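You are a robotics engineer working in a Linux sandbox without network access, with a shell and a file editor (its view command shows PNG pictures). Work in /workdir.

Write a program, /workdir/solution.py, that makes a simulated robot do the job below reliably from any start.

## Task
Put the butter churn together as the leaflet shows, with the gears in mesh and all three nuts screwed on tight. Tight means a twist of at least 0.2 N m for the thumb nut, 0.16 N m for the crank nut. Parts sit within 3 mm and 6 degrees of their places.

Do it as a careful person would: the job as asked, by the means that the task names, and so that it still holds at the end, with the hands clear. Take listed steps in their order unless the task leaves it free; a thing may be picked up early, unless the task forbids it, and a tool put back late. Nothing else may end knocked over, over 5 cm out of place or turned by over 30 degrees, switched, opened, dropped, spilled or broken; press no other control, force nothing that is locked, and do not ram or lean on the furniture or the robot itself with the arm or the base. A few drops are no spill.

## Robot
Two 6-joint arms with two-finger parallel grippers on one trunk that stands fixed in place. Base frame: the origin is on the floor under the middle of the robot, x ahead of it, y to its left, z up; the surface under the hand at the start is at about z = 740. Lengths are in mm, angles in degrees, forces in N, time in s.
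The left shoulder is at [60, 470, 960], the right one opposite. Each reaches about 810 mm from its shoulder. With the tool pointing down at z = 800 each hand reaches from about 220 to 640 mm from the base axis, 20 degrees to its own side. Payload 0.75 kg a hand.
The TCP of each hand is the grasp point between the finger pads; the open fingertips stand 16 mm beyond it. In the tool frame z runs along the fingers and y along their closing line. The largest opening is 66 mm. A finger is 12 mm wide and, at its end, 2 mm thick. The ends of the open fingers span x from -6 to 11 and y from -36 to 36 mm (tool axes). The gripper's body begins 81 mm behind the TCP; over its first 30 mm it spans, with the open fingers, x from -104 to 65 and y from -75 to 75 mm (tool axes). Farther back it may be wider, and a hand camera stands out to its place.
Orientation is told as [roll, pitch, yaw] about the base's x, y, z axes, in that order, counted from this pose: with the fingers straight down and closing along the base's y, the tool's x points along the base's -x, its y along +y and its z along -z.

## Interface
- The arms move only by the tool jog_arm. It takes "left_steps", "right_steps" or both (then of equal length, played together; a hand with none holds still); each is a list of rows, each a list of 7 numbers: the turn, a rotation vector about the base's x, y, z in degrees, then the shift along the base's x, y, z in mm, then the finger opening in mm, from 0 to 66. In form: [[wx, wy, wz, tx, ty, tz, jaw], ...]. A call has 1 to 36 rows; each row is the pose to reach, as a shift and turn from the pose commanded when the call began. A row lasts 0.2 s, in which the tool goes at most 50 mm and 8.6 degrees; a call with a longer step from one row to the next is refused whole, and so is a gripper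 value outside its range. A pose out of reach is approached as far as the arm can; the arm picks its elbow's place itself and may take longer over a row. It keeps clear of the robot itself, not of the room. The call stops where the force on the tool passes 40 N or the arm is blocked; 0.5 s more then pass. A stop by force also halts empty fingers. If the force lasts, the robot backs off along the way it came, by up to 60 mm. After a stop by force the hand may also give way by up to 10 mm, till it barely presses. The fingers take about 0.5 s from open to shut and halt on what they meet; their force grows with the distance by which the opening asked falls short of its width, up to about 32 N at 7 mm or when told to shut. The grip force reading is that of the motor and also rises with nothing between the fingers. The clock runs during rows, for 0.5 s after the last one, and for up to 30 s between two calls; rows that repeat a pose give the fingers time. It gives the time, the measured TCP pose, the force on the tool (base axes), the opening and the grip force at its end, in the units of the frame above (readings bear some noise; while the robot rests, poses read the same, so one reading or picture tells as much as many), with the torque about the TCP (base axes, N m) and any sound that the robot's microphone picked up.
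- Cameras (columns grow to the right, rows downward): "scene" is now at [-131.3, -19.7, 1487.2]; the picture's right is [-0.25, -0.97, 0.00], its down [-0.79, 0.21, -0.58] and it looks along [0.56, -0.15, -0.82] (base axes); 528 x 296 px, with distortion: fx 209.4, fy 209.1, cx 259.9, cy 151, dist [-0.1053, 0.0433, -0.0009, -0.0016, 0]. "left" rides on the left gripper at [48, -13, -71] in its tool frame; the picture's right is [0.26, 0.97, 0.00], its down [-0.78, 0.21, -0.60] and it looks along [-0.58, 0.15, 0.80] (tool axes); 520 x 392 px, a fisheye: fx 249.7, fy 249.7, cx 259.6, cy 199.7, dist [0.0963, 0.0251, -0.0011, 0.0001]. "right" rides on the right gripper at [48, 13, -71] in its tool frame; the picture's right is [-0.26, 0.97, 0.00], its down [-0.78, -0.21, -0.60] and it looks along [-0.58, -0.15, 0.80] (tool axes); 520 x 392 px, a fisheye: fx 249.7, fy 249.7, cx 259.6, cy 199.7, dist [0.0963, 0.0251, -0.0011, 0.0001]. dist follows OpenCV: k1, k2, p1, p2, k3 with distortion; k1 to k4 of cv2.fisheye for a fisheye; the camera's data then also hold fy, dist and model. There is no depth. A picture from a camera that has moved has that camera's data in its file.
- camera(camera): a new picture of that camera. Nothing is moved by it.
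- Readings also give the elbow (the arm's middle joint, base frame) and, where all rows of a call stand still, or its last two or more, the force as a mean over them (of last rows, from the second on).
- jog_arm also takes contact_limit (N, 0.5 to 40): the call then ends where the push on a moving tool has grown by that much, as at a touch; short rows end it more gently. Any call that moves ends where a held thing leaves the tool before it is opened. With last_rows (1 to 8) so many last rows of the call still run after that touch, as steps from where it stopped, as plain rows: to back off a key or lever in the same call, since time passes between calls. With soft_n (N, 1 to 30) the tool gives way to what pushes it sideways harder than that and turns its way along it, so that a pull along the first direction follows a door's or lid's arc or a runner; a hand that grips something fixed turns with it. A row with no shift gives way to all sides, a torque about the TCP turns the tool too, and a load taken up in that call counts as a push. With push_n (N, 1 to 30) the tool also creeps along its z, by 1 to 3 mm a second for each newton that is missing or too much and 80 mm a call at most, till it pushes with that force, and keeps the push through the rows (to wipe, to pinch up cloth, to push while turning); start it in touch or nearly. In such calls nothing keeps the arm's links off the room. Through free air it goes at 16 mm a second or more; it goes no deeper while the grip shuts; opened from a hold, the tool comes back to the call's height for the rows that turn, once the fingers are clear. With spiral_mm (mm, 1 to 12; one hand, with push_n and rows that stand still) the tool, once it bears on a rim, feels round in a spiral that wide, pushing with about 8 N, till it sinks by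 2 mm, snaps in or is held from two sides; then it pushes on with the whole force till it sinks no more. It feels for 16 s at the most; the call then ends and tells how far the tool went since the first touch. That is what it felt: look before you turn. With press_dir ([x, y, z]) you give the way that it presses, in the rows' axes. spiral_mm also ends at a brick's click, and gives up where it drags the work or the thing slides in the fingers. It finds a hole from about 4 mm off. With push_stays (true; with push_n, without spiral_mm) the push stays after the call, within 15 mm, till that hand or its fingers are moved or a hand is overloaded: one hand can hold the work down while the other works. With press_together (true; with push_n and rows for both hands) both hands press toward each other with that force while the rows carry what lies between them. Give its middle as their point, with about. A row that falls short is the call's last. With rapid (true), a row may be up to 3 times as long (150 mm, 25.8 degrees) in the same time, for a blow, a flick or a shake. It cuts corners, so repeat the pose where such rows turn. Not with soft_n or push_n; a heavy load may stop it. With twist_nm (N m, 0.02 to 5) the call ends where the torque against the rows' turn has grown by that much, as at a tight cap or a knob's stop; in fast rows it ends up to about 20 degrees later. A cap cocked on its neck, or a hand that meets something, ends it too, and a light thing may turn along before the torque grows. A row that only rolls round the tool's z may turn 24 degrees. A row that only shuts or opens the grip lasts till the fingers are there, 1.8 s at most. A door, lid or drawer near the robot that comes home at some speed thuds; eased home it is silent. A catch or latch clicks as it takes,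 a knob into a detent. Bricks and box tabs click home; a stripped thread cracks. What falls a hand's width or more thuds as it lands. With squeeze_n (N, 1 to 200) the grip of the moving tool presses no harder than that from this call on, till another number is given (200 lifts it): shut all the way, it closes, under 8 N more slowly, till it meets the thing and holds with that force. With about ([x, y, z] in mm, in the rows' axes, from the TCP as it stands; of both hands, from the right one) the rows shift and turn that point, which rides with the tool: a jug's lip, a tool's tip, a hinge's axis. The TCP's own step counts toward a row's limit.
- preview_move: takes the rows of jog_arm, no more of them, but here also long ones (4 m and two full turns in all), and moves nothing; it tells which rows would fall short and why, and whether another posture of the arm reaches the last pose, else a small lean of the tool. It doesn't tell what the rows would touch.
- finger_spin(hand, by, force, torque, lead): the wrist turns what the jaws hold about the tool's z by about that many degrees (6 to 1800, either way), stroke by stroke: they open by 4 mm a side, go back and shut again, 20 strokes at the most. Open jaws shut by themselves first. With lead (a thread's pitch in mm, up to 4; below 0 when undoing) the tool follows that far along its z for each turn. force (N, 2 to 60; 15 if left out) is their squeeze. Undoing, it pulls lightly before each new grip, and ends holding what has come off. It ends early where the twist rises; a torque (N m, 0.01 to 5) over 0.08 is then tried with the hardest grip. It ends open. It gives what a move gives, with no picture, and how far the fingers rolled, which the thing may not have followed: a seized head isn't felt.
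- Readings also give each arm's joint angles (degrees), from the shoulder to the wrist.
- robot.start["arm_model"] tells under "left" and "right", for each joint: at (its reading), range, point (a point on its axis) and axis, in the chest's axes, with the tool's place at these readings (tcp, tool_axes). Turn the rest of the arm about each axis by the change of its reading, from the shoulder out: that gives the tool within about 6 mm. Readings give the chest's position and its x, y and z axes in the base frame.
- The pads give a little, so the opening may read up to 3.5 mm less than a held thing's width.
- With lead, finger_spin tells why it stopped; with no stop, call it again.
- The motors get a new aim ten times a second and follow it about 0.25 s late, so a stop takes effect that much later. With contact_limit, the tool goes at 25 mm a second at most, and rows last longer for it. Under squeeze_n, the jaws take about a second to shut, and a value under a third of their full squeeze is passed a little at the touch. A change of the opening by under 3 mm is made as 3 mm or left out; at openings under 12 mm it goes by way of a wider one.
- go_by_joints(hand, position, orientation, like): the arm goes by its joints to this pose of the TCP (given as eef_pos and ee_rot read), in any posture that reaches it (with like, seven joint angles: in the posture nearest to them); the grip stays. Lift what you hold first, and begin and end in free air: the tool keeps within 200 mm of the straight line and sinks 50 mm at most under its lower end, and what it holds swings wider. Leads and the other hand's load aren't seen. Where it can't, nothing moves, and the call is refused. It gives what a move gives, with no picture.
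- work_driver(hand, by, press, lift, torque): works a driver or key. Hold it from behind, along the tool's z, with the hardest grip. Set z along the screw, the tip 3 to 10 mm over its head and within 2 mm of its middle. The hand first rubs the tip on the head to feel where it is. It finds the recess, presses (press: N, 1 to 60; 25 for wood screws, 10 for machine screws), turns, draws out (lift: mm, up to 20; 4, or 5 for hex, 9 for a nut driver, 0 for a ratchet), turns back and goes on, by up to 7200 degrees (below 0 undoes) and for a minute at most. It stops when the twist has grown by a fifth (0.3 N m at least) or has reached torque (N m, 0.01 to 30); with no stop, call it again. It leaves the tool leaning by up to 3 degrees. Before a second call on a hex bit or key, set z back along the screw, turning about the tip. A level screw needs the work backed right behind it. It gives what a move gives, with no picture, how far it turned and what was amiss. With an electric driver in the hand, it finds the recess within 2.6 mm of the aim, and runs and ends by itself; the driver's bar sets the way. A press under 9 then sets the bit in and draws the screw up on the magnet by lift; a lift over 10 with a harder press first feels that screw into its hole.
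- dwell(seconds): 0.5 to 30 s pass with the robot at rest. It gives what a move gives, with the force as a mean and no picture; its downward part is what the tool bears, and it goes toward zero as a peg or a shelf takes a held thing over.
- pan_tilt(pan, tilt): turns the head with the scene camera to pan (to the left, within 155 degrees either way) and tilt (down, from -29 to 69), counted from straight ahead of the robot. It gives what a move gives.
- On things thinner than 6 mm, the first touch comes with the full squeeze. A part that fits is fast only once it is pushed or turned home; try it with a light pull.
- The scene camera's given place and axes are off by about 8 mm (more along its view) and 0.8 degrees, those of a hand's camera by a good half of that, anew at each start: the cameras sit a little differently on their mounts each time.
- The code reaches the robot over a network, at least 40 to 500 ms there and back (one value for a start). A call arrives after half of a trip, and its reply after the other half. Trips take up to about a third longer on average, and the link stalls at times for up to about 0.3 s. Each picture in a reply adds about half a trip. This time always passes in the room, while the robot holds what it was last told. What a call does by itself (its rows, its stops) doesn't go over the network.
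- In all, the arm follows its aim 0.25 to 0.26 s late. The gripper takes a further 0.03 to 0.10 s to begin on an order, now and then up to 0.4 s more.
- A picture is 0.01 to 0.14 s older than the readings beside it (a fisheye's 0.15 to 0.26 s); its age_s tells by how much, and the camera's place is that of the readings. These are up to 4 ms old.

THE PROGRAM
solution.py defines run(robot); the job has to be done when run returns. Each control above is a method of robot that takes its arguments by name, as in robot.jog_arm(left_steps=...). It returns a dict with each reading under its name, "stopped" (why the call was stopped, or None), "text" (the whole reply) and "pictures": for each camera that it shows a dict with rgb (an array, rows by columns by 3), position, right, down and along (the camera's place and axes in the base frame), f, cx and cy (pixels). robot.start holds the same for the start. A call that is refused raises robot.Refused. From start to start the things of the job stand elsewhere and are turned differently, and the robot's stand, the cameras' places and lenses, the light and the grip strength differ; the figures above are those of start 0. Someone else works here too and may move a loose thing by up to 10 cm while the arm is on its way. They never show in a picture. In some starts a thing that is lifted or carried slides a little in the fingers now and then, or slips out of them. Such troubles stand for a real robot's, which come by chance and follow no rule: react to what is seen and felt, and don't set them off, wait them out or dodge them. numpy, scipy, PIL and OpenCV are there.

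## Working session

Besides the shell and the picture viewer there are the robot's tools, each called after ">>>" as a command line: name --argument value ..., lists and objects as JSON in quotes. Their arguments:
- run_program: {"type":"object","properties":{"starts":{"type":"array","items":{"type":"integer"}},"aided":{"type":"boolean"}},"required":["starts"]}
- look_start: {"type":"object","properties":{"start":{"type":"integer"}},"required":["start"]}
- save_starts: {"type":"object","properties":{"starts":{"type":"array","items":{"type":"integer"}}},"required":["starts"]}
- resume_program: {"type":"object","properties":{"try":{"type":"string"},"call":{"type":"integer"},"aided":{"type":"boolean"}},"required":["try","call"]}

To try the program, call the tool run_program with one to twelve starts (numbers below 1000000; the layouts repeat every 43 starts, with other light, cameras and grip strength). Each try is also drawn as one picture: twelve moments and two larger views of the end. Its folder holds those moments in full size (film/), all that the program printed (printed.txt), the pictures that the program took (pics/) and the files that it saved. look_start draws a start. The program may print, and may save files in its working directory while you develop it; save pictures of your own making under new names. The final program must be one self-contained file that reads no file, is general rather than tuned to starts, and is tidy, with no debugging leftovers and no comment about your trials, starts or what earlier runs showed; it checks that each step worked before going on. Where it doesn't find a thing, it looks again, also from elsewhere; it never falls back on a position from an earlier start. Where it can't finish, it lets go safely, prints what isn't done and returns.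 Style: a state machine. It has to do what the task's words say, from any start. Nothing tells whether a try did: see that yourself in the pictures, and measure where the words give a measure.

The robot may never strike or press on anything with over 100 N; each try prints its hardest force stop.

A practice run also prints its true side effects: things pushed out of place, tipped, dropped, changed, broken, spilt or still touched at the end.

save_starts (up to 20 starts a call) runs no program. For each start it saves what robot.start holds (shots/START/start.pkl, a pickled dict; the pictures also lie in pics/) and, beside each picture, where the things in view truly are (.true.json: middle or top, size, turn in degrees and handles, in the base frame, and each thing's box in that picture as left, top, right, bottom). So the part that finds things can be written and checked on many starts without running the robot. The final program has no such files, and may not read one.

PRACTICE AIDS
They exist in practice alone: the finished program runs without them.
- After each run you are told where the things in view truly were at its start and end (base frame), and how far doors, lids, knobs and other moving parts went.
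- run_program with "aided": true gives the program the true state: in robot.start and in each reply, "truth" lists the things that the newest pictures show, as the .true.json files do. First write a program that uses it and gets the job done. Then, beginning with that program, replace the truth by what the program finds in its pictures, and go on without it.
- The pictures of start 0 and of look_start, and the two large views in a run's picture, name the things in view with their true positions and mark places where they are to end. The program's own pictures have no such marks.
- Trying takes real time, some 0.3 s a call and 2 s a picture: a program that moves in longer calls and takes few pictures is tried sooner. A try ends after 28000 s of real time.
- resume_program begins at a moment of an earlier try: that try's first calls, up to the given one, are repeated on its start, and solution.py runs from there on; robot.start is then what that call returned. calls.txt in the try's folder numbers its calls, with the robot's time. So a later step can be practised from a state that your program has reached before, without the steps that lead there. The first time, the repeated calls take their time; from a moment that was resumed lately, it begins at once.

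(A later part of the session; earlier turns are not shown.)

```bash
cd /workdir; cat src/p7_job*
```

```text
# ---------------------------------------------------------------- the job

PATIENCE = 6
FRAME_VIEWS = [(317, 0, 0, 5.0), (283, 30, 0, 2.0), (254, 5, 55, 1.5), (254, 5, -55, 1.5)]
SURVEYS = [[(300, 160, 20), (540, 160, -20), (500, 280, -40), (380, 340, -40)],
           [(460, 40, 0), (300, 220, 40), (560, 430, 40), (300, 460, 0)]]


class Job:
    """The state machine: each state is a method that gives the next one."""

    def __init__(self, robot):
        self.robot, self.bench = robot, Bench()
        self.hands = {side: Hand(robot, side, self.bench) for side in ('left', 'right')}
        self.hand, self.part = None, None
        self.sightings, self.marks = [], []
        self.surveys, self.setbacks = 0, Counter()

    def run(self):
        state = self.start
        while state is not None:
            try:
                state = state()
            except (Trouble, self.robot.Refused, np.linalg.LinAlgError, cv2.error) as trouble:
                print(f'{state.__name__}: {trouble}')
                self.setbacks[self.part] += 1
                if state == self.give_up:
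                    state = self.let_go
                elif state == self.let_go:
                    state = self.report
                else:
                    state = self.recover if self.setbacks[self.part] <= PATIENCE else self.give_up

    def park(self, but=None):
        for hand in self.hands.values():
            if hand.side != but:
                hand.park()

    def use(self, side):
        """Makes one hand the working one, with the other out of its way."""
        self.park(but=side)
        self.hand = self.hands[side]
        return self.hand

    def drawn_in(self):
        frame = self.bench.frame
        return apart(frame.pose, self.bench.lane()[-1]) < 25 or any(part.local is not None for part in self.bench.parts)

    def frame_from_above(self):
        """The frame's pose as the head's camera shows it."""
        frame = self.bench.frame
        for pan, tilt in ((0, 48), (25, 55), (-25, 55)):
            self.robot.pan_tilt(pan=pan, tilt=tilt)
            picture = Picture(self.robot.camera(camera='scene')['pictures']['scene'])
            picture.camera = picture.told
            spots = self.bench.table_spots(picture, 7.0, 1200)
            spots = spots[np.abs(spots[:, 1] - 12 * pan) < 300]
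            for merit, T in sweep(picture, frame.shape, green, spots, [upright(0, 0, 0, yaw) for yaw in frame.yaws], 1):
                if merit > 0.45:
                    return T
        raise Trouble('the frame is not to be seen')

    def study_frame(self, hand, sightings, marks):
        """Looks at the frame from several sides, and after each picture works out the arms' errors anew."""
        frame, count = self.bench.frame, 0
        for distance, lean, roll, _ in FRAME_VIEWS:
            picture = hand.view(apply(frame.pose, (0, 0, 50)), distance, lean, roll, gauge=True)
            doubt = FRAME_VIEWS[count][3]
            fit = self.bench.measure(picture, frame, frame.pose, spread(8, 8, 0.3, 0.2, 0.2, 5),
                                     spread(*[3 * doubt] * 3, *[doubt] * 3), twins=not sightings)
            if fit.support > 0.5:
                count += 1
                sightings.append((hand, picture.joints, fit, len(marks) - 1))
                marks[-1][2] = yaw_of(fit.seen)
                marks[:] = calibrate(list(self.hands.values()), sightings, marks)
                self.bench.move_churn(upright(*marks[-1][:2], TABLE, marks[-1][2]))
        return count

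    def move_together(self, goals):
        count = int(max(apart(hand.pose, goal) for hand, goal in goals.items()) / 10) + 2
        aims = {hand: [hand.aim(*row) for row in zip(*hand.course([hand.pose, goal], eased(count)))] for hand, goal in goals.items()}
        reply = self.robot.jog_arm(**{hand.side + '_steps': hand.rows_for(rows) for hand, rows in aims.items()})
        for hand, rows in aims.items():
            hand.account(reply, rows[-1])
        if reply['stopped']:
            raise Trouble(f'the frame does not come along: {reply["stopped"]}')

    def behold(self, part, height=0.0):
        """Makes sure by sight that a part is on the churn, so high above its seat."""
        hand, bench = self.use(part.side), self.bench
        for roll in (None, 40, -40):
            picture = hand.snap() if roll is None else hand.view(apply(part.pose, part.shape.heart), 170, roll=roll)
            hand.see_churn(picture, part.seat.guide)
            fit = bench.measure(picture, part, raised(part.pose, height), spread(2, 2, 3, 1.5, 1.5, 3))
            error = apply(inv(bench.frame.pose), fit.seen[:3, 3]) - part.place
            if fit.good and norm(error[:2]) < 5 and abs(error[2] - height) < 4:
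                return bench.mount(part, fit.seen)
        part.local, part.pose, part.sure = None, fit.seen, fit.good
        raise Trouble(f'the {part.name} does not sit in its place')

    # -- states

    def start(self):
        self.park()
        return self.choose

    def choose(self):
        bench = self.bench
        self.part = next((part for part in bench.parts if not part.done), None)
        if self.part is None:
            return self.finish
        if not bench.frame.sure:
            return self.locate
        if not self.surveys or self.part.pose is None:
            return self.survey
        if not self.drawn_in():
            lane = bench.lane()
            self.part = next((part for part in bench.loose() if part.pose is not None and bench.hinders(part, part.pose, lane)), None)
            return self.draw_in if self.part is None else self.find
        if self.part.local is not None:
            return self.resume if self.part.thread else self.inspect
        return self.aim

    def locate(self):
        """Finds the frame, and by it the arms' own errors."""
        self.park()
        first = self.frame_from_above()
        self.bench.move_churn(first)
        sightings, marks = list(self.sightings), [*self.marks, np.r_[first[:2, 3], yaw_of(first)]]
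        counts = []
        for hand in self.hands.values():
            counts.append(self.study_frame(hand, sightings, marks))
            hand.park()
        if min(counts) < 2 or apart(self.frame_from_above(), first) > 15:
            calibrate(list(self.hands.values()), self.sightings, self.marks)
            raise Trouble('the frame was not seen in one place throughout')
        self.sightings, self.marks = sightings, marks
        self.bench.frame.sure, self.bench.middle = True, marks[0][1]
        return self.choose

    def survey(self):
        """Looks over the whole table for the loose parts and the trays, with the hands turned differently each time."""
        loose, twist = self.bench.loose(), (0, 25, -25)[self.surveys % 3]
        for part in loose:
            part.sure = False
        pictures, things = [], [*self.bench.trays, *loose]
        for places, perhaps_upset, least in zip(SURVEYS, ((), loose), (1.0, 0.85)):
            for hand in self.hands.values():
                self.use(hand.side)
                for x, y, roll in places:
                    picture = hand.view((x, self.bench.middle + hand.sign * y, TABLE), 330, roll=hand.sign * roll + twist)
                    pictures.append(self.bench.blank_churn(picture))
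            self.bench.discover(pictures, things, perhaps_upset, least)
            if all(thing.sure for thing in things):
                break
        self.surveys += 1
        for part in loose:
            part.pose = part.pose if part.sure else None
        if self.part.pose is None:
            raise Trouble(f'the {self.part.name} is not to be seen')
        return self.choose

    def draw_in(self):
        """Slides the frame by its posts to where both hands reach it from above. Toed in, the hands stay clear of each other."""
        frame, lane = self.bench.frame, self.bench.lane()
        posts = sorted((POST, POST * (1, -1)), key=lambda post: -apply(frame.pose, (*post, 0))[1])
        for hand, post in zip(self.hands.values(), posts):
            yaws = [-hand.sign * toe_in - yaw_of(frame.pose) for toe_in in (32, 40)]
            grasp = hand.best_grasp(frame, Grip(post, 88, POST_TOP, 46, 11.0, 26, yaws))
            if grasp.tool is None:
                raise Trouble(f'the {hand.side} hand cannot reach the frame')
            hand.reach_for(grasp)
        frame.sure = False
        for hand in self.hands.values():
            hand.clasp('post', 11.0)
        holds = {hand: inv(upright(*frame.pose[:2, 3], TABLE, yaw_of(frame.pose))) @ hand.pose for hand in self.hands.values()}
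        for T in lane:
            self.move_together({hand: shifted(T, (-6, 0, 0)) @ hold for hand, hold in holds.items()})
            self.bench.move_churn(T)
        for hand in self.hands.values():
            hand.grip(46)
        for hand in self.hands.values():
            hand.release(46)
        return self.choose

    def aim(self):
        """Sees, with an empty hand, just how the things sit that the next part has to fit."""
        bench, part, seat = self.bench, self.part, self.part.seat
        hand = self.use(part.side)
        picture = hand.view(apply(bench.frame.pose, (*part.place[:2], STUD_TOP)), 140)
        if not hand.see_churn(picture, 'frame') and not hand.see_churn(picture, seat.guide):
            bench.frame.sure = False
            raise Trouble('the churn is not where it was')
        for name in dict.fromkeys([seat.guide, seat.on] + ['small gear'] * (part.name == 'large gear')):
            if name != 'frame':
                bench.remount(picture, bench.named[name], seat.guide)
        if part.thread and seat.on == 'bridge':
            bench.find_stud(picture, part)
        return self.find

    def find(self):
        """Looks at the part and its neighbours from above, and round about if it is gone."""
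        part = self.part
        hand = self.use(part.side)
        place = apply(part.pose, part.shape.heart)
        for distance, roll in ((250, 0), (330, 50), (330, -50)):
            self.bench.review(self.bench.blank_churn(hand.view(place, distance, roll=roll)), part)
            if part.sure:
                return self.pick
        part.pose = None
        raise Trouble(f'the {part.name} is gone from its place')

    def pick(self):
        part = self.part
        for side in sorted(self.hands, key=lambda side: side != part.side):
            grasp = self.hands[side].best_grasp(part, part.best_grip)
            if grasp.tool is not None:
                part.misses.append((part.pose, part.pose @ grasp.tool))
                self.use(side).pick_up(grasp)
                part.misses.pop()
                return self.put_on if self.drawn_in() else self.set_aside
        part.misses.append((part.pose, part.pose))
        raise Trouble(f'no hand can take the {part.name} where it is')

    def set_aside(self):
        """Puts the part down where it is in nobody's way and easy to take."""
        self.hand.set_down(self.hand.free_spot(self.hands[self.part.side], self.bench.lane()))
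        return self.choose

    def put_on(self):
        hand, part = self.hand, self.part
        seat = hand.best_seat() if hand.side == part.side else None
        if seat is None:
            self.setbacks[part] += 0.5
            return self.set_aside
        hand.hover(seat)
        if part.thread:
            hand.start_thread(seat)
            return self.screw
        hand.lower(seat)
        hand.release(part.grip.opening - 2)
        self.bench.mount(part, part.pose)
        return self.inspect

    def resume(self):
        """Brings the fingers back around a nut that is on its stud."""
        hand, nut = self.use(self.part.side), self.part
        if not hand.see_churn(hand.view(apply(nut.pose, nut.shape.heart), 140), nut.seat.guide):
            self.bench.frame.sure = False
            raise Trouble('the churn is not where it was')
        self.behold(nut, nut.still_to_go)
        hand.jaw = nut.grip.opening - 4
        hand.go(hand.around(nut, 30))
        hand.travel(hand.around(nut, 3), 10)
        return self.screw

    def screw(self):
        self.hand.tighten(self.part)
        return self.inspect

    def inspect(self):
        """Checks that the part sits in its place."""
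        self.behold(self.part)
        self.part.done = True
        return self.choose

    def recover(self):
        """Gets both hands into free air after a setback."""
        for hand in self.hands.values():
            hand.sure = False
            if hand.dropped:
                part, hand.cargo = hand.cargo, None
                below = apply(hand.pose, part.held[:3, 3])[:2]
                part.pose, part.held, part.sure = upright(*below, self.bench.floor(below)), None, False
            if hand.cargo is None and hand.jaw == 0:
                hand.release(min(hand.opening + 20, OPEN))
            clear = hand.cleared(raised(hand.pose, 10))
            hand.slide(clear)
        if self.hand is not None and self.hand.cargo is not None:
            return self.put_on if self.bench.frame.sure and self.drawn_in() and self.setbacks[self.part] % 2 else self.set_aside
        return self.choose

    def give_up(self):
        if self.hand is not None and self.hand.cargo is not None and not self.hand.dropped:
            self.hand.slide(self.hand.cleared(self.hand.pose))
            self.set_aside()
        return self.let_go

    def let_go(self):
        for hand in self.hands.values():
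            if hand.jaw == 0:
                hand.release(min(hand.opening + 20, OPEN))
        return self.finish()

    def finish(self):
        self.park()
        return self.report

    def report(self):
        missing = [part.name for part in self.bench.parts if not part.done]
        print('Not in place: ' + ', '.join(missing) + '.' if missing else 'The churn is put together.')


def run(robot):
    Job(robot).run()
```

```bash
cd /workdir; cat src/p5_bench*
```

```text
# ---------------------------------------------------------------- the table and what stands on it

NEAR_SIDE, FAR_SIDE, HALF_WIDTH = 180.0, 720.0, 520.0
BUFFET_FRONT, BUFFET_TOP = 380.0, 902.0
SIGHT, CLOSE_SIGHT = 520.0, 340.0
STANDS = [(295, -55), (280, -45), (265, -35), (250, -30)]
RESTING = spread(9, 9, 2.5, 0.3, 0.3, 6)
KNOWN = spread(2.5, 2.5, 1.2, 0.3, 0.3, 2)
STEADY = spread(1.5, 1.5, 0.8, 0.2, 0.2, 0.4)
FOUND = spread(3, 3, 3, 0.3, 0.3, 10)
END_DOUBT = spread(1.4, 1.4, 0.4, 0.05, 0.05, 6)
VIEW_DOUBT = spread(1.2, 1.2, 1.2, 0.3, 0.3, 0.3)


def tilting(thing):
    return spread(4, 4, 4, 8, 8, 0, about=thing.shape.heart)


def levelled(T):
    """The pose stood straight on its foot or on its head, unless it is askew."""
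    over = pose(axes=DOWN if headlong(T) else None)
    return T if askew(T) else upright(*T[:3, 3], yaw_of(T @ over)) @ over


class Bench:
    """All that is known of the frame, the parts and the trays.

    The table's middle is where the frame stood at first; a buffet stands at its left side.
    """

    def __init__(self):
        self.frame = Thing('frame', frame_shape(), green, 0.42, 1.0, range(-90, 90, 15), twins=(180,))
        self.frame.local = np.eye(4)
        self.trays = [Thing('tray', tray_shape(*size), white, 0.65, 1.9, range(0, 180, 6)) for size in ((245, 270, 14), (118, 355, 20))]
        self.parts = churn_parts()
        self.paddle_end = Thing('paddle end', paddle_end_shape(), grey, 0.45, 1.5, range(0, 90, 15))
        self.stud_end = Thing('stud end', stud_end_shape(), grey, 0.55, 1.5)
        self.named = {thing.name: thing for thing in (self.frame, *self.parts)}
        self.middle = 0.0

    def loose(self):
        return [part for part in self.parts if part.local is None and part.held is None]

    def known(self):
        return [thing for thing in (self.frame, *self.trays, *self.parts) if thing.pose is not None]

    def on_plate(self, places):
        """Which places lie within the outline of the frame's plate."""
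        return self.frame.shape.solids[0].distance(apply(inv(self.frame.pose), places) * (1, 1, 0) + UP) < 0

    def floor(self, place):
        """The height of the table at a place, or of the tray or the frame's plate there."""
        if self.on_plate([(*place, TABLE)])[0]:
            return TABLE + PLATE
        hollows = [tray.shape.solids[0].hole.distance(apply(inv(tray.pose), [(*place, TABLE)])) for tray in self.trays if tray.sure]
        return TABLE + TRAY_FLOOR * any(depth < 0 for depth in hollows)

    def rested(self, thing, T):
        """The pose stood straight on that floor, unless it is askew or on top of something else."""
        foot = T[2, 3] - thing.shape.height * headlong(T)
        return raised(levelled(T), 0 if askew(T) or foot > TABLE + 25 else self.floor(T[:2, 3]) - foot)

    def gap(self, points, margins=0.0, without=None):
        """How much room these points have, beyond their margins, from all that stands about."""
        (x, y, z), margins = points.T, np.broadcast_to(margins, len(points))
        from_buffet = np.max([BUFFET_FRONT - x, self.middle + HALF_WIDTH - y, z - BUFFET_TOP], 0)
        gap = min(30.0, float((from_buffet - margins).min()))
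        for thing in self.known():
            if thing is not without and thing.held is None:
                local = apply(inv(thing.pose), points)
                near = (np.hypot(local[:, 0], local[:, 1]) < thing.rough.radius + 40) & (local[:, 2] < thing.rough.height + 40)
                if near.any():
                    gap = min(gap, float((thing.rough.distance(local[near]) - margins[near]).min()))
        return gap

    def could_rest(self, part, T):
        """Whether a part can stay so: on its foot, on its side, on its head, or leaning on something."""
        points = apply(T, part.skin)
        if fallen(T):
            stable = any(abs(tilt_of(T) - rest) < 14 for rest in part.rests)
        else:
            stable = not askew(T) or self.gap(points, without=part) < 10
        return stable and points[:, 2].min() > TABLE - 9

    # -- the churn

    def move_churn(self, T):
        for thing in (self.frame, *self.parts):
            if thing.local is not None:
                thing.pose = T @ thing.local

    def mount(self, part, T):
        """Notes that a part sits on the churn, by where its top is."""
        local = inv(self.frame.pose) @ T
        part.local = upright(*apply(local, (0, 0, part.shape.height))[:2], part.place[2], yaw_of(local))
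        part.pose, part.sure = self.frame.pose @ part.local, True

    def seats(self, part):
        """The poses in the frame in which a part fits onto what it goes on."""
        on = self.named[part.seat.on]
        place, yaw = apply(on.local, part.place - on.place), yaw_of(on.local)
        if part.name == 'large gear':
            pinion = self.named['small gear'].local
            line = bearing(pinion[:3, 3] - place)
            yaw = line - wrap(yaw_of(pinion) - line, 30) * 12 / 30
        return [upright(*place, yaw + more) for more in range(0, 360, part.seat.period or 10)]

    def lane(self):
        """The frame's way to a stand where both hands reach it from above: first nearer, then sideways."""
        start = upright(*self.frame.pose[:2, 3], TABLE, yaw_of(self.frame.pose))
        for x, y in STANDS:
            corners = [start, shifted(start, (x - start[0, 3], 0, 0)), upright(x, y, TABLE, 180 * round(yaw_of(start) / 180))]
            lane = [between(A, B, share) for A, B in zip(corners, corners[1:])
                    for share in np.linspace(0, 1, int(apart(A, B) / 70) + 2)[1:]]
            if not any(self.swept(tray, tray.pose, lane[-2:]) for tray in self.trays if tray.sure):
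                break
        return lane

    def swept(self, thing, T, lane):
        points = apply(T, thing.rough.points) * (1, 1, 0) + (0, 0, TABLE + 5)
        return any(self.frame.shape.solids[0].distance(apply(inv(U), points)).min() < 12 for U in lane)

    def hinders(self, part, T, lane, margin=0.0):
        """Whether a part would be in the frame's way, or too near its posts to be picked up."""
        posts = apply(lane[-1], [(POST[0], side * POST[1], 0) for side in (1, -1)])
        on_table = apply(T, part.skin)[:, 2].min() < TABLE + 3
        return np.linalg.norm((posts - T[:3, 3])[:, :2], axis=1).min() < 105 + margin or on_table and self.swept(part, T, lane)

    # -- seeing

    def table_spots(self, picture, step, sight=SIGHT):
        """A grid over the part of the table that a picture shows."""
        spots = np.mgrid[NEAR_SIDE:FAR_SIDE:step, -HALF_WIDTH:HALF_WIDTH:step, :1].reshape(3, -1).T + (0, self.middle, TABLE)
        seen = apply(inv(picture.camera), spots + 15 * UP)
        return spots[picture.shows(picture.project(seen)) & (np.linalg.norm(seen, axis=1) < sight) & (seen[:, 2] > 0)]

    @staticmethod
    def shown(picture, thing, T, sight=SIGHT + 60):
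        """The share of a thing that a picture would show."""
        points = apply(inv(picture.camera) @ T, thing.rough.points)
        return float((picture.shows(picture.project(points)) & (np.linalg.norm(points, axis=1) < sight)).mean())

    def measure(self, picture, thing, expected, doubt, camera=VIEW_DOUBT, twins=False):
        """Fits a thing near where it is expected.

        The fit tells where it was 'seen', what 'share' of it showed, its 'score' and whether it is 'good'.
        """
        view = inv(picture.camera)
        screens = [(other.rough, view @ other.pose) for other in self.known()
                   if other is not thing and other.sure and apart(other.pose, expected) < 150]

        def belief(T):
            lever = carry_over(inv(T))
            return T, doubt + lever @ camera @ lever.T

        def match(T):
            points, directions, sides = sketch(picture, thing.shape, T, screens, 900)
            pixels, normals = picture.normals(apply(T, points)[None], directions[None] @ T[:3, :3].T)
            return float(likeness(picture, pixels, normals, sides, thing.colour, 1).sum() / max(picture.shows(pixels).sum(), 1))

        prior, least = belief(view @ expected), thing.least * (0.75 if fallen(expected) else 1)
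        fit = Fit(picture, thing.shape, hunt(picture, thing.shape, thing.colour, *prior, screens)[0], *prior, screens)
        if abs(fit.support - least) < 0.15:
            fit = max(fit, Fit(picture, thing.shape, prior[0], *prior, screens), key=lambda fit: fit.merit)
        if twins and thing.twins and fit.count:
            twist = max((upright(0, 0, 0, yaw) for yaw in (0, *thing.twins)), key=lambda twist: match(fit.pose @ twist))
            fit = Fit(picture, thing.shape, fit.pose @ twist, *belief(prior[0] @ twist), screens)
        fit.seen, fit.good = picture.camera @ fit.pose, fit.support >= least and fit.count >= 25
        fit.score = fit.support + match(fit.pose) if fit.good else 0.0
        fit.share = fit.count / np.clip(len(outline(picture, thing.shape, fit.pose, whole=True)[0]), 1, 900)
        return fit

    def measure_loose(self, picture, thing, expected, doubt, sway=1.0):
        """Fits a thing that stands, leans or lies: upright if that is nearly as good, and the better way round."""
        fit = self.measure(picture, thing, levelled(expected), doubt + sway * tilting(thing) * askew(expected))
        if askew(fit.seen) and not fallen(fit.seen):
            level = self.measure(picture, thing, self.rested(thing, upright(*fit.seen[:3, 3], yaw_of(fit.seen))), FOUND)
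            fit = level if level.score > 0.9 * min(fit.score, thing.telling) else fit
        sideways = fallen(fit.seen) and askew(fit.seen)
        if fit.count and (sideways and fit.good or thing.squat):
            swapped = self.rested(thing, thing.swapped(fit.seen))
            other = self.measure(picture, thing, swapped, tilting(thing) / 25 if sideways else FOUND)
            chance, habit = 0.1 if sideways else 0.3, 1.2 if headlong(expected) else 1.0
            if other.count * (other.support - chance) > habit * fit.count * (fit.support - chance):
                fit, other.score = other, max(fit.score, other.score)
        return fit

    def remount(self, picture, part, guide):
        """Sees just how a part sits on the churn. Of the paddle only the end shows, once the bridge is on."""
        if part.name != 'paddle':
            fit = self.measure(picture, part, part.pose, spread(1.5, 1.5, 1, 0.3, 0.3, 3), twins=True)
        elif self.named['bridge'].done:
            fit = self.measure(picture, self.paddle_end, part.pose, END_DOUBT, VIEW_DOUBT / 100)
        else:
            fit = self.measure(picture, part, part.pose, spread(1.5, 1.5, 1, 1.5, 1.5, 12))
        if fit.good:
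            self.mount(part, fit.seen)
            if part.name == guide:
                self.move_churn(fit.seen @ inv(part.local))

    def find_stud(self, picture, nut):
        """Moves a thumb nut's place from the middle of the bridge's eye to where the stud is."""
        bridge = self.named['bridge']
        fit = self.measure(picture, self.stud_end, self.frame.pose @ self.seats(nut)[0], END_DOUBT, VIEW_DOUBT / 100)
        if fit.good:
            nut.place[:2] = (apply(inv(bridge.pose), fit.seen[:3, 3]) + bridge.place)[:2]

    def blank_churn(self, picture):
        """Blanks out the parts on the churn, so that none of them is taken for a loose one."""
        for part in self.parts:
            if part.local is not None and not part.shape.clear:
                picture.mask(part.rough, inv(picture.camera) @ part.pose, 4)
        return picture

    def review(self, picture, wanted):
        """Checks the places of the loose parts that a picture shows from near by, and seeks those that are gone."""
        checked = [part for part in self.loose() if part.pose is not None
                   and (part is wanted or self.shown(picture, part, part.pose, CLOSE_SIGHT) > 0.8)]
        fits = [self.measure_loose(picture, part, part.pose, RESTING) for part in checked]
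        finds = [(fit.score / part.telling, part, fit.seen) for part, fit in zip(checked, fits)]
        for part in checked:
            part.sure = False
        self.believe(finds, 1.0)
        self.discover([picture], checked, [wanted])
        self.believe(finds, 0.45)

    def candidates(self, picture, thing, shape, lies, near=None):
        """Poses at which a picture may show a thing."""
        spots = self.table_spots(picture, 7.0 if thing in self.trays else 3.5)
        if near is not None:
            spots = spots[np.linalg.norm(spots - near[:3, 3], axis=1) < 130]
        beside_ring = self.on_plate(spots) & (np.linalg.norm(spots - self.frame.pose[:3, 3], axis=1) > 58)
        spots[:, 2] += np.where(beside_ring, PLATE, TRAY_FLOOR / 2)
        poses = [T for _, T in sweep(picture, shape, thing.colour, spots, lies)]
        return [T for T in poses if self.shown(picture, thing, T) > (0.5 if thing in self.trays else 0.7) and not self.taken(thing, T)]

    def leaning_in_jar(self, picture, paddle):
        """Poses at which a picture may show the paddle with its foot beside the socket and its shaft on the jar's rim."""
        poses, jar = [], self.named['jar']
        for tilt in (12, 20, 28, 36) if self.shown(picture, jar, jar.pose) > 0.7 else ():
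            leaning = pose((12 - tilt, 0, 17), turn((0, tilt, 0)))
            lies = [upright(0, 0, 0, heading) @ leaning @ upright(0, 0, 0, yaw) for heading in range(0, 360, 15) for yaw in (0, 30, 60)]
            poses += [T for _, T in sweep(picture, paddle.shape, paddle.colour, jar.pose[None, :3, 3], lies)]
        return poses

    def standing(self, picture, thing, doubt=FOUND, near=None):
        """Fits of a thing at the places where it may stand."""
        lies = [upright(0, 0, 0, yaw) for yaw in thing.yaws]
        return [self.measure(picture, thing, T, doubt) for T in self.candidates(picture, thing, thing.rough, lies, near)]

    def upset(self, picture, part):
        """Fits of a part at the places where it may lean on something or has toppled."""
        poses = [fit.seen for fit in self.standing(picture, part, FOUND + tilting(part), part.pose)
                 if fit.good and askew(fit.seen) and not fallen(fit.seen)]
        if part.rests:
            lies = [part.lying(tilt, yaw) for tilt in part.rests for yaw in range(0, 360 if tilt < 180 else 30, 15)]
            poses += self.candidates(picture, part, part.shape, lies, part.pose)
        if self.goes_into(part, self.named['jar']):
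            poses += self.leaning_in_jar(picture, part)
        fits = [self.measure_loose(picture, part, T, FOUND) for T in poses]
        return [fit for fit in fits if fit.support > part.least + 0.1 and self.could_rest(part, fit.seen)]

    @staticmethod
    def search(pictures, things, fits):
        """The trust, thing and pose of each fit that the pictures give for things whose places are not known."""
        finds = []
        for picture in pictures:
            finds += [(fit.score / thing.telling * min(fit.share / 0.7, 1) * (1.1 if fallen(fit.seen) else 1), thing, fit.seen)
                      for thing in things if not thing.sure for fit in fits(picture, thing)]
            picture.maps.clear()
        return finds

    def discover(self, pictures, things, perhaps_upset=(), least=1.0):
        """Looks all over the pictures for things: first the trays, then what clearly stands upright, then the rest."""
        finds = self.search(pictures, things, self.standing)
        self.believe([find for find in finds if find[1] in self.trays], 1.0)
        finds = [find for find in finds if find[1] not in self.trays]
        self.believe(finds, 1.12)
        self.believe(finds + self.search(pictures, perhaps_upset, self.upset), least)

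    def believe(self, finds, least):
        """Notes the finds that deserve more trust than the least, the best first; a place that misled before counts less."""
        finds = [(trust * 0.8 ** len(thing.missed_at(T)), thing, T) for trust, thing, T in finds]
        for trust, thing, T in sorted(finds, key=lambda find: -find[0]):
            if trust > least and not thing.sure and not self.taken(thing, T):
                self.note(thing, T)

    def taken(self, thing, T):
        return any(other.sure for other in self.overlapping(thing, T))

    @staticmethod
    def goes_into(thing, other):
        return (thing.name, other.name) == ('paddle', 'jar') and other.local is not None

    def overlapping(self, thing, T):
        def within(a, A, b, B):
            return b.rough.distance(apply(inv(B) @ A, [(0, 0, 6), a.rough.heart])).min() < (2 if self.frame in (a, b) else 6)
        if thing in self.trays:
            return [tray for tray in self.trays if tray is not thing and tray.sure and apart(tray.pose, T) < 170]
        return [other for other in self.known() if other is not thing and other not in self.trays and T[2, 3] < TABLE + 60
                and not self.goes_into(thing, other) and (within(thing, T, other, other.pose) or within(other, other.pose, thing, T))]

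    def note(self, thing, T):
        for other in self.overlapping(thing, T):
            if other.local is None:
                other.pose = None
        thing.pose, thing.sure = upright(*T[:2, 3], TABLE, yaw_of(T)) if thing in self.trays else self.rested(thing, T), True
```

```bash
cd /workdir; grep -n "==\|stopped\|Trouble\|pick:\|put_on:" runs/055_start137/out.txt | cut -c1-220 | tail -40; echo; grep -n "==\|stopped\|Trouble\|pick:\|put_on:" runs/055_start146/out.txt | cut -c1-220 | tail -40; cat dev/t_stop.py; cat dev/t_job.py
```

```text
12:== 28 survey jar t=58.4 real=63
14:== 47 draw_in  t=85.5 real=681
24:== 79 locate jar t=163.4 real=709
34:== 105 aim jar t=219.0 real=754
36:== 108 find jar t=226.4 real=757
39:== 110 pick jar t=230.4 real=760
51:== 123 put_on jar t=245.1 real=770
54:put_on: the jar slipped out of the left hand
55:== 128 recover jar t=256.3 real=774
58:== 133 aim jar t=263.9 real=776
60:== 136 find jar t=266.5 real=778
63:== 138 pick jar t=268.6 real=781
77:== 153 put_on jar t=287.2 real=793
88:== 172 inspect jar t=312.8 real=809
91:== 173 aim paddle t=312.8 real=810
94:== 175 find paddle t=315.1 real=812
96:== 177 pick paddle t=320.4 real=815
109:== 190 put_on paddle t=335.7 real=824
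112:put_on: the paddle slipped out of the left hand
113:== 195 recover paddle t=347.3 real=829
116:== 200 aim paddle t=354.9 real=832
119:== 203 find paddle t=358.5 real=834
124:== 207 pick paddle t=368.4 real=852
128:pick: the paddle is not where it was
129:== 209 recover paddle t=377.0 real=855
132:== 211 aim paddle t=380.8 real=856
135:== 216 find paddle t=388.1 real=860
138:== 218 pick paddle t=391.6 real=863
144:pick: the left arm was stopped: out of reach
145:== 224 recover paddle t=401.2 real=869
148:== 226 aim paddle t=404.6 real=870
151:== 229 find paddle t=409.4 real=872
154:== 231 pick paddle t=412.9 real=874
160:pick: the left arm was stopped: out of reach
161:== 236 recover paddle t=421.1 real=879
164:== 238 aim paddle t=424.3 real=880
167:== 241 find paddle t=429.1 real=883
171:== 243 pick paddle t=432.6 real=888
177:pick: the left arm was stopped: out of reach
178:== 249 recover paddle t=445.6 real=893

1:== 0 start  t=0.0 real=1
2:== 4 locate jar t=9.6 real=4
12:== 28 survey jar t=71.5 real=66
14:== 47 draw_in  t=108.1 real=691
24:== 81 locate jar t=203.7 real=723
34:== 107 aim jar t=271.8 real=771
36:== 110 find jar t=280.4 real=774
39:== 112 pick jar t=285.4 real=776
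50:== 124 put_on jar t=305.3 real=788
53:put_on: the jar slipped out of the left hand
54:== 129 recover jar t=319.0 real=793
57:== 134 aim jar t=328.6 real=796
59:== 137 find jar t=332.5 real=798
61:== 139 pick jar t=336.3 real=800
71:== 151 put_on jar t=356.4 real=810
83:== 168 inspect jar t=390.0 real=830
86:== 169 aim paddle t=390.0 real=832
89:== 171 find paddle t=393.2 real=833
92:== 173 pick paddle t=399.7 real=836
105:== 186 put_on paddle t=421.1 real=849
108:put_on: the paddle slipped out of the left hand
109:== 192 recover paddle t=435.0 real=854
112:== 197 aim paddle t=444.7 real=857
115:== 200 find paddle t=451.5 real=861
120:== 204 pick paddle t=467.7 real=879
134:== 216 put_on paddle t=495.0 real=891
142:put_on: the left arm was stopped: out of reach
143:== 224 recover paddle t=520.5 real=903
146:== 226 set_aside paddle t=528.7 real=906
148:set_aside: the left arm was stopped: out of reach
149:== 228 recover paddle t=540.9 real=917
152:== 230 put_on paddle t=545.0 real=919
160:put_on: the left arm was stopped: out of reach
161:== 237 recover paddle t=559.9 real=927
164:== 239 set_aside paddle t=568.3 real=930
169:set_aside: the left arm was stopped: out of reach
170:== 250 recover paddle t=601.0 real=954
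from t_lie import *
L=load_log(sys.argv[1])
for e in L['log']:
    r=e['rep']
    if r.get('stopped') or 'out of reach' in r['text']:
        for s in ('left','right'):
            if s+'_steps' in e['kw']:
                R=Rotation.from_euler('xyz',r[s+'_ee_rot'],degrees=True).as_matrix()@DOWN
                print(e['n'],s,(np.array(r[s+'_eef_pos'])-200*R[:,2]).round(),r[s+'_eef_pos'],R[:,0].round(2),r[s+'_joint angles'],extra(r)[0][60:170])
from t_lie import *
exec(open('hooks2.py').read().split('def patch')[0]) if 'def load_state' not in open('hooks.py').read() else None
class FakeRobot:
    Refused=RuntimeError
    def __init__(s,L): s.start=L['start']
def load_job(run,n,state=None):
    L=load_log(run); st=[x for x in L['states'] if x[0]<=n and (state is None or x[1]==state)][-1]
    job=Job(FakeRobot(L)); load_state(job,st[3]); return job,L
```

```bash
cd /workdir; cat dev/hooks.py dev/hooks2.py dev/mk.py | cut -c1-200
```

```text
# ---------------------------------------------------------------- dev hooks
import pickle, time, traceback, base64, zlib, os
np.set_printoptions(suppress=True, linewidth=200, precision=2)
class Tap:
    """logs every call"""
    def __init__(s, robot, n=0):
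        s.r = robot; s.start = robot.start; s.n = n; s.log = []; s.Refused = robot.Refused; s.truth = robot.start.get('truth'); s.time = robot.start.get('time_s')
    def __getattr__(s, name):
        if name.startswith('__') or name == 'r': raise AttributeError(name)
        def call(**kw):
            s.n += 1
            rep = getattr(s.r, name)(**kw)
            s.log.append(dict(n=s.n, name=name, kw=kw, rep={k: v for k, v in rep.items() if k != 'pictures'}))
            if rep.get('truth'): s.truth = rep['truth']
            s.time = rep.get('time_s', s.time)
            return rep
        return call
    def __getstate__(s): return dict(n=s.n)
    def __setstate__(s, d): s.__dict__.update(d)
TRUE = {'frame': ('churn frame', (0.66, 0), 90), 'bridge': ('churn bridge', (-10, 0), 90), 'large gear': ('large gear', (0, 0), 90), 'small gear': ('small gear', (0, 0), 90),
        'first thumb nut': ('thumb nut', (0, 0), 0), 'second thumb nut': ('thumb nut', (0, 0), 0), 'crank nut': ('crank nut', (0, 0), 0), 'crank': ('crank', (3, 0), 0),
        'lid': ('churn lid', (0, 0), 0), 'jar': ('churn jar', (0, 0), 0), 'paddle': ('churn paddle', (0, 0), 0)}
def true_items(truth, name):
    return [t for t in (truth or []) if t['name'] == TRUE[name][0]]
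def true_pose(truth, name, near=None):
    L = true_items(truth, name)
    if not L: return None
    t = L[-1] if name.startswith('second') else L[0]
    if near is not None: t = min(L, key=lambda t: norm(np.array(t['centre']) - near))
    _, c, dy = TRUE[name]
    return upright(t['centre'][0], t['centre'][1], t['foot_top_z'][0], t['yaw'] + dy) @ pose((-c[0], -c[1], 0))
def brief(T): return f'({T[0,3]:.1f},{T[1,3]:.1f},{T[2,3]:.1f} yaw {yaw_of(T):.1f} tilt {tilt_of(T):.1f})'
def told(truth, name): return [(t['centre'][:2], t['foot_top_z'], t['yaw'], t['tilt']) for t in true_items(truth, name)]
def extra(r): return [l for l in r['text'].split('\n') if not l.startswith(('left_', 'right_', 'chest', 'head', 'time', 'left joints', 'right joints', 'stops so far'))]
import sys
DEV = dict(tap=None, shots=[], states=[], quiet=0, job=None)
def N(): return DEV['tap'].n
def plain(f): return {k: v for k, v in f.__dict__.items() if k not in ('picture', 'points', 'directions', 'random', 'tags', 'belief', 'matched')}
def thing_state(t): return {a: b for a, b in t.__dict__.items() if a in ('pose', 'sure', 'misses', 'local', 'held', 'grasped', 'score', 'turned', 'done', 'place') or a in getattr(t, 'SAVED', ())}
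def things_of(job): return [job.bench.frame, *job.bench.trays, *job.bench.parts]
def dump_state(job):
    nm = lambda x: None if x is None else x.name
    hands = {s: {**{k: v for k, v in h.__dict__.items() if k not in ('robot', 'bench', 'reply', 'cargo', 'chain')}, 'cargo': nm(h.cargo), 'chain': h.chain.__dict__} for s, h in job.hands.items()}
    rest = {k: v for k, v in job.__dict__.items() if k not in ('start', 'robot', 'bench', 'hands', 'hand', 'part', 'sightings', 'setbacks')}
    return pickle.dumps(dict(hands=hands, things=[thing_state(t) for t in things_of(job)], hand=job.hand and job.hand.side, part=nm(job.part), rest=rest,
        setbacks={nm(k): v for k, v in job.setbacks.items()}, sightings=[(a.side, j, dict(pose=f.pose, weights=f.weights), m) for a, j, f, m in job.sightings]))
def load_state(job, blob):
    d = pickle.loads(blob); named = lambda n: None if n is None else job.bench.named[n]
    for s, v in d['hands'].items():
        h = job.hands[s]; h.chain.__dict__.update(v.pop('chain')); h.cargo = named(v.pop('cargo')); h.__dict__.update(v)
    for t, v in zip(things_of(job), d['things']): t.__dict__.update(v)
    job.hand = d['hand'] and job.hands[d['hand']]; job.part = named(d['part']); job.__dict__.update(d['rest'])
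    job.bench.middle = job.marks[0][1] if job.marks else 0.0; job.surveys = max(job.surveys, int(job.__dict__.pop('surveyed', 0)))
    job.setbacks = Counter({named(k): v for k, v in d['setbacks'].items()}); job.sightings = []
    for side, j, f, m in d['sightings']:
        g = Fit.__new__(Fit); g.__dict__.update(f); job.sightings.append((job.hands[side], j, g, m))
def patch(cls, name):
    def deco(f):
        old = getattr(cls, name)
        new = functools.wraps(old)(lambda self, *a, **k: f(old, self, *a, **k)); setattr(cls, name, new)
    return deco
@patch(Arm, 'snap')
def _(old, self, *a, **k):
    p = old(self, *a, **k); p.n = N()
    p.shot = dict(n=N(), side=self.side, joints=self.joints, camera=p.camera, tool=p.tool, mount=self.mount, opening=self.opening, fits=[], truth=DEV['tap'].truth); DEV['shots'].append(p.shot)
    return p
@patch(Bench, 'discover')
def _(old, self, pictures, things, *more):
    DEV['quiet'] += 1; was = [t for t in things if not t.sure]
    try: old(self, pictures, things, *more)
    finally: DEV['quiet'] -= 1
    if was: print(N(), 'discover', ' | '.join(f"{t.name} {np.round(t.pose[:3,3]).astype(int) if t.sure else '-'}{f' t{tilt_of(t.pose):.0f}' if t.sure and askew(t.pose) else ''}{verr(t, t.pose, None) i
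def all_truth_now():
    T = {}
    for s in DEV['shots']:
        names = {t['name'] for t in s['truth'] or []}
        for t in s['truth'] or []:
            if 'foot_top_z' in t and t['name'] in ('thumb nut', 'enamel tray'): T[(t['name'], tuple(np.round(np.array(t['centre'][:2]) / 5)))] = t
            elif 'foot_top_z' in t: T[t['name']] = t
    return list(T.values())
def verr(thing, T, truth):
    truth = truth if truth is not None else all_truth_now()
    if thing.name not in TRUE: return ''
    L = [t for t in true_items(truth, thing.name) if 'foot_top_z' in t]
    if not L: return ''
    U = true_pose(L, thing.name, T[:3, 3]); t = min(L, key=lambda t: norm(np.array(t['centre']) - T[:3, 3]))
    per = {'small gear': 90, 'large gear': 90, 'paddle': 90}.get(thing.name, 360)
    return f" err {np.round((T - U)[:3, 3], 1)}" + ('' if thing.round else f" {wrap(yaw_of(T) - yaw_of(U), per):.1f}") + (f" tilt {t['tilt']:.0f}" if t.get('tilt', 0) > 1.5 else '')
@patch(Bench, 'measure')
def _(old, self, picture, thing, expected, *a, **k):
    f = old(self, picture, thing, expected, *a, **k)
    if not DEV['quiet'] and hasattr(picture, 'shot'):
        picture.shot['fits'].append((thing.name, expected, plain(f))); m = step_of(inv(expected) @ f.seen)
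        print(f"  {picture.n} see {thing.name}{'*' if thing.held is not None else ''} {f.support:.2f}/{f.count}/{f.score:.2f}{'' if f.good else ' BAD'} by {np.round(m, 1)}{verr(thing, f.seen, picture.
    return f
def seat_gap(h):
    s = DEV.get('seat')
    return np.round(h.gap_to(h.bench.frame.pose @ s), 1) if s is not None and h.cargo is not None else ''
for _n in ('dip', 'peck', 'slide'):
    @patch(Arm, _n)
    def _(old, self, *a, _n=_n, **k):
        r = old(self, *a, **k); r = self.reply; print(f"  {N()} {_n} {np.round(a[0], 1) if _n != 'slide' else ''} gap {seat_gap(self)} F {np.round(self.force)} {[e[:70] for e in extra(r)]}"); return r
@patch(Arm, 'settle')
def _(old, self, goal, point=(0, 0, 0), *a, **k):
    n = N(); r = old(self, goal, point, *a, **k)
    if not r or N() - n > 3: print(f"  {N()} settle {N() - n} {'' if r else 'UNSETTLED'} {np.round(self.miss(goal, point), 1)}")
    return r
@patch(Arm, 'roll')
def _(old, self, angle, *a, **k):
    z = self.pose[2, 3]; r = old(self, angle, *a, **k)
    if self.jaw == 0 and 'axis' in k: DEV.setdefault('tw', []).append(f"{-self.twist*100:.0f}")
    elif self.jaw == 0: print(f"  {N()} roll {angle:.0f} j5 {self.joints[5]:.0f} twist {self.twist:.3f} dz {self.pose[2, 3] - z:.2f} open {self.opening} {r['stopped'] or ''}"[:120])
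    return r
@patch(Hand, 'wrench')
def _(old, self, nut):
    DEV['tw'] = []; t = nut.turned; r = old(self, nut); print(f"  {N()} wrench {r:.2f} idle {np.median(self.idle_twists):.2f} from {t:.0f} to {nut.turned:.0f} open {self.opening}: {' '.join(DEV['tw'])
@patch(Hand, 'clasp')
def _(old, self, name, width, *a):
    try: old(self, name, width, *a)
    finally: print(f"  {N()} clasp {name} {self.opening} ({width}) force {self.reply[self.side + '_grasp_force']}")
@patch(Hand, 'best_grasp')
def _(old, self, thing, grip):
    g = old(self, thing, grip)
    if g.tool is not None: T = thing.pose @ g.tool; print(f"  grasp {self.side} {thing.name} at {np.round(thing.pose[:3, 3])} cost {g.cost:.1f} lean {180 - tilt_of(g.tool):.0f} tip {g.grip.tip} open {
    return g
@patch(Hand, 'free_spot')
def _(old, self, *a):
    t = time.process_time(); T = old(self, *a); U = self.holding(T); print(f"  spot {brief(T)} tool lean {180 - tilt_of(U):.0f} joints {np.round(self.joints_for(U))} {time.process_time() - t:.0f}s"); 
@patch(Hand, 'best_seat')
def _(old, self):
    s = DEV['seat'] = old(self); print('  seat', None if s is None else brief(s), 'held', np.round(step_of(pose(axes=DOWN) @ self.cargo.held), 1)); return s
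@patch(Arm, 'account')
def _(old, self, reply, aim):
    e = [x for x in extra(reply) if x.strip() and any(w in x.lower() for w in ('sound', 'heard', 'thud', 'click', 'crack', 'left the', 'slip'))]
    if reply['stopped'] or e: print(f"  {N()} !! {reply['stopped']} {e}"[:250])
    return old(self, reply, aim)
STATES = 'start choose locate survey draw_in aim find pick set_aside put_on resume screw inspect recover give_up let_go finish report'.split() + EXTRA_STATES
for _n in STATES:
    @patch(Job, _n)
    def _(old, self, _n=_n):
        if _n != 'choose':
            print(f"== {N()} {_n} {self.part.name if self.part else ''} t={DEV['tap'].time} real={time.time() - DEV['t0']:.0f}")
            DEV['states'].append((N(), _n, self.part and self.part.name, dump_state(self)))
            if STOP and STOP(self, _n): return None
        r = old(self)
        if _n == 'locate': print('  errors', [h.errors for h in self.hands.values()], 'marks', np.round(self.marks, 1).tolist(), [round(s[2].misfit) for s in self.sightings], told(DEV['shots'][-1]['tr
        return r
def run(robot):
    real = sys.stdout; sys.stdout = open('out.txt', 'w', buffering=1)
    tap = DEV['tap'] = Tap(robot); DEV['t0'] = time.time(); DEV['shots'] = []; DEV['states'] = []; job = None
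    saved = pickle.loads(zlib.decompress(base64.b64decode(RESUME))) if RESUME else None
    try:
        if saved: tap.start = saved['start']
        job = Job(tap)
        if saved:
            load_state(job, saved['blob']); tap.n = saved['n']; job.start = getattr(job, saved['state'])
            for h in job.hands.values(): h.reply = robot.start
        job.run()
    except Exception:
        traceback.print_exc(file=sys.stdout); traceback.print_exc(file=real, limit=-2)
    start = {**tap.start, 'pictures': {k: {**v, 'rgb': np.zeros((4, 4, 3), np.uint8)} for k, v in tap.start['pictures'].items()}}
    pickle.dump(dict(log=tap.log, shots=DEV['shots'], states=DEV['states'], start=start), open('log.pkl', 'wb'))
    sys.stdout.close(); sys.stdout = real
    lines = open('out.txt').read().split('\n')
    print('\n'.join(l[:110] for l in lines if l and not l.startswith((' ', '==')) and 'discover' not in l)[-900:], f'calls {tap.n} cpu {time.process_time():.0f} MB {__import__("resource").getrusage(0)
# usage: mk.py final | mk.py dev [stop-expression] [run:call[:state]]
import sys, glob, pickle, base64, zlib, numpy as np
s='\n\n'.join(open(f).read() for f in sorted(glob.glob('/workdir/src/p[1-9]*.py')))
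if sys.argv[1]=='dev':
    res=''; stop=sys.argv[2] if len(sys.argv)>2 else ''
    if len(sys.argv)>3:
        run,n,*st=sys.argv[3].split(':'); L=pickle.load(open(f'/workdir/runs/{run}/log.pkl','rb'))
        n,state,part,blob=[x for x in L['states'] if x[0]==int(n) and (not st or x[1]==st[0])][0]
        res=base64.b64encode(zlib.compress(pickle.dumps(dict(start=L['start'],n=n,state=state,blob=blob)))).decode(); print('resume',run,'at call',n,state,part)
    s+=f'\nEXTRA_STATES=[]\nRESUME={res!r}\nSTOP={"(lambda job, state: "+stop+")" if stop else None}\n'+open('/workdir/dev/hooks.py').read()+open('/workdir/dev/hooks2.py').read()
import os
if os.environ.get('EXP'): s+=open(os.environ['EXP']).read()
compile(s,'solution.py','exec'); open('/workdir/solution.py','w').write(s); print(len(s.split('\n')),'lines')
```

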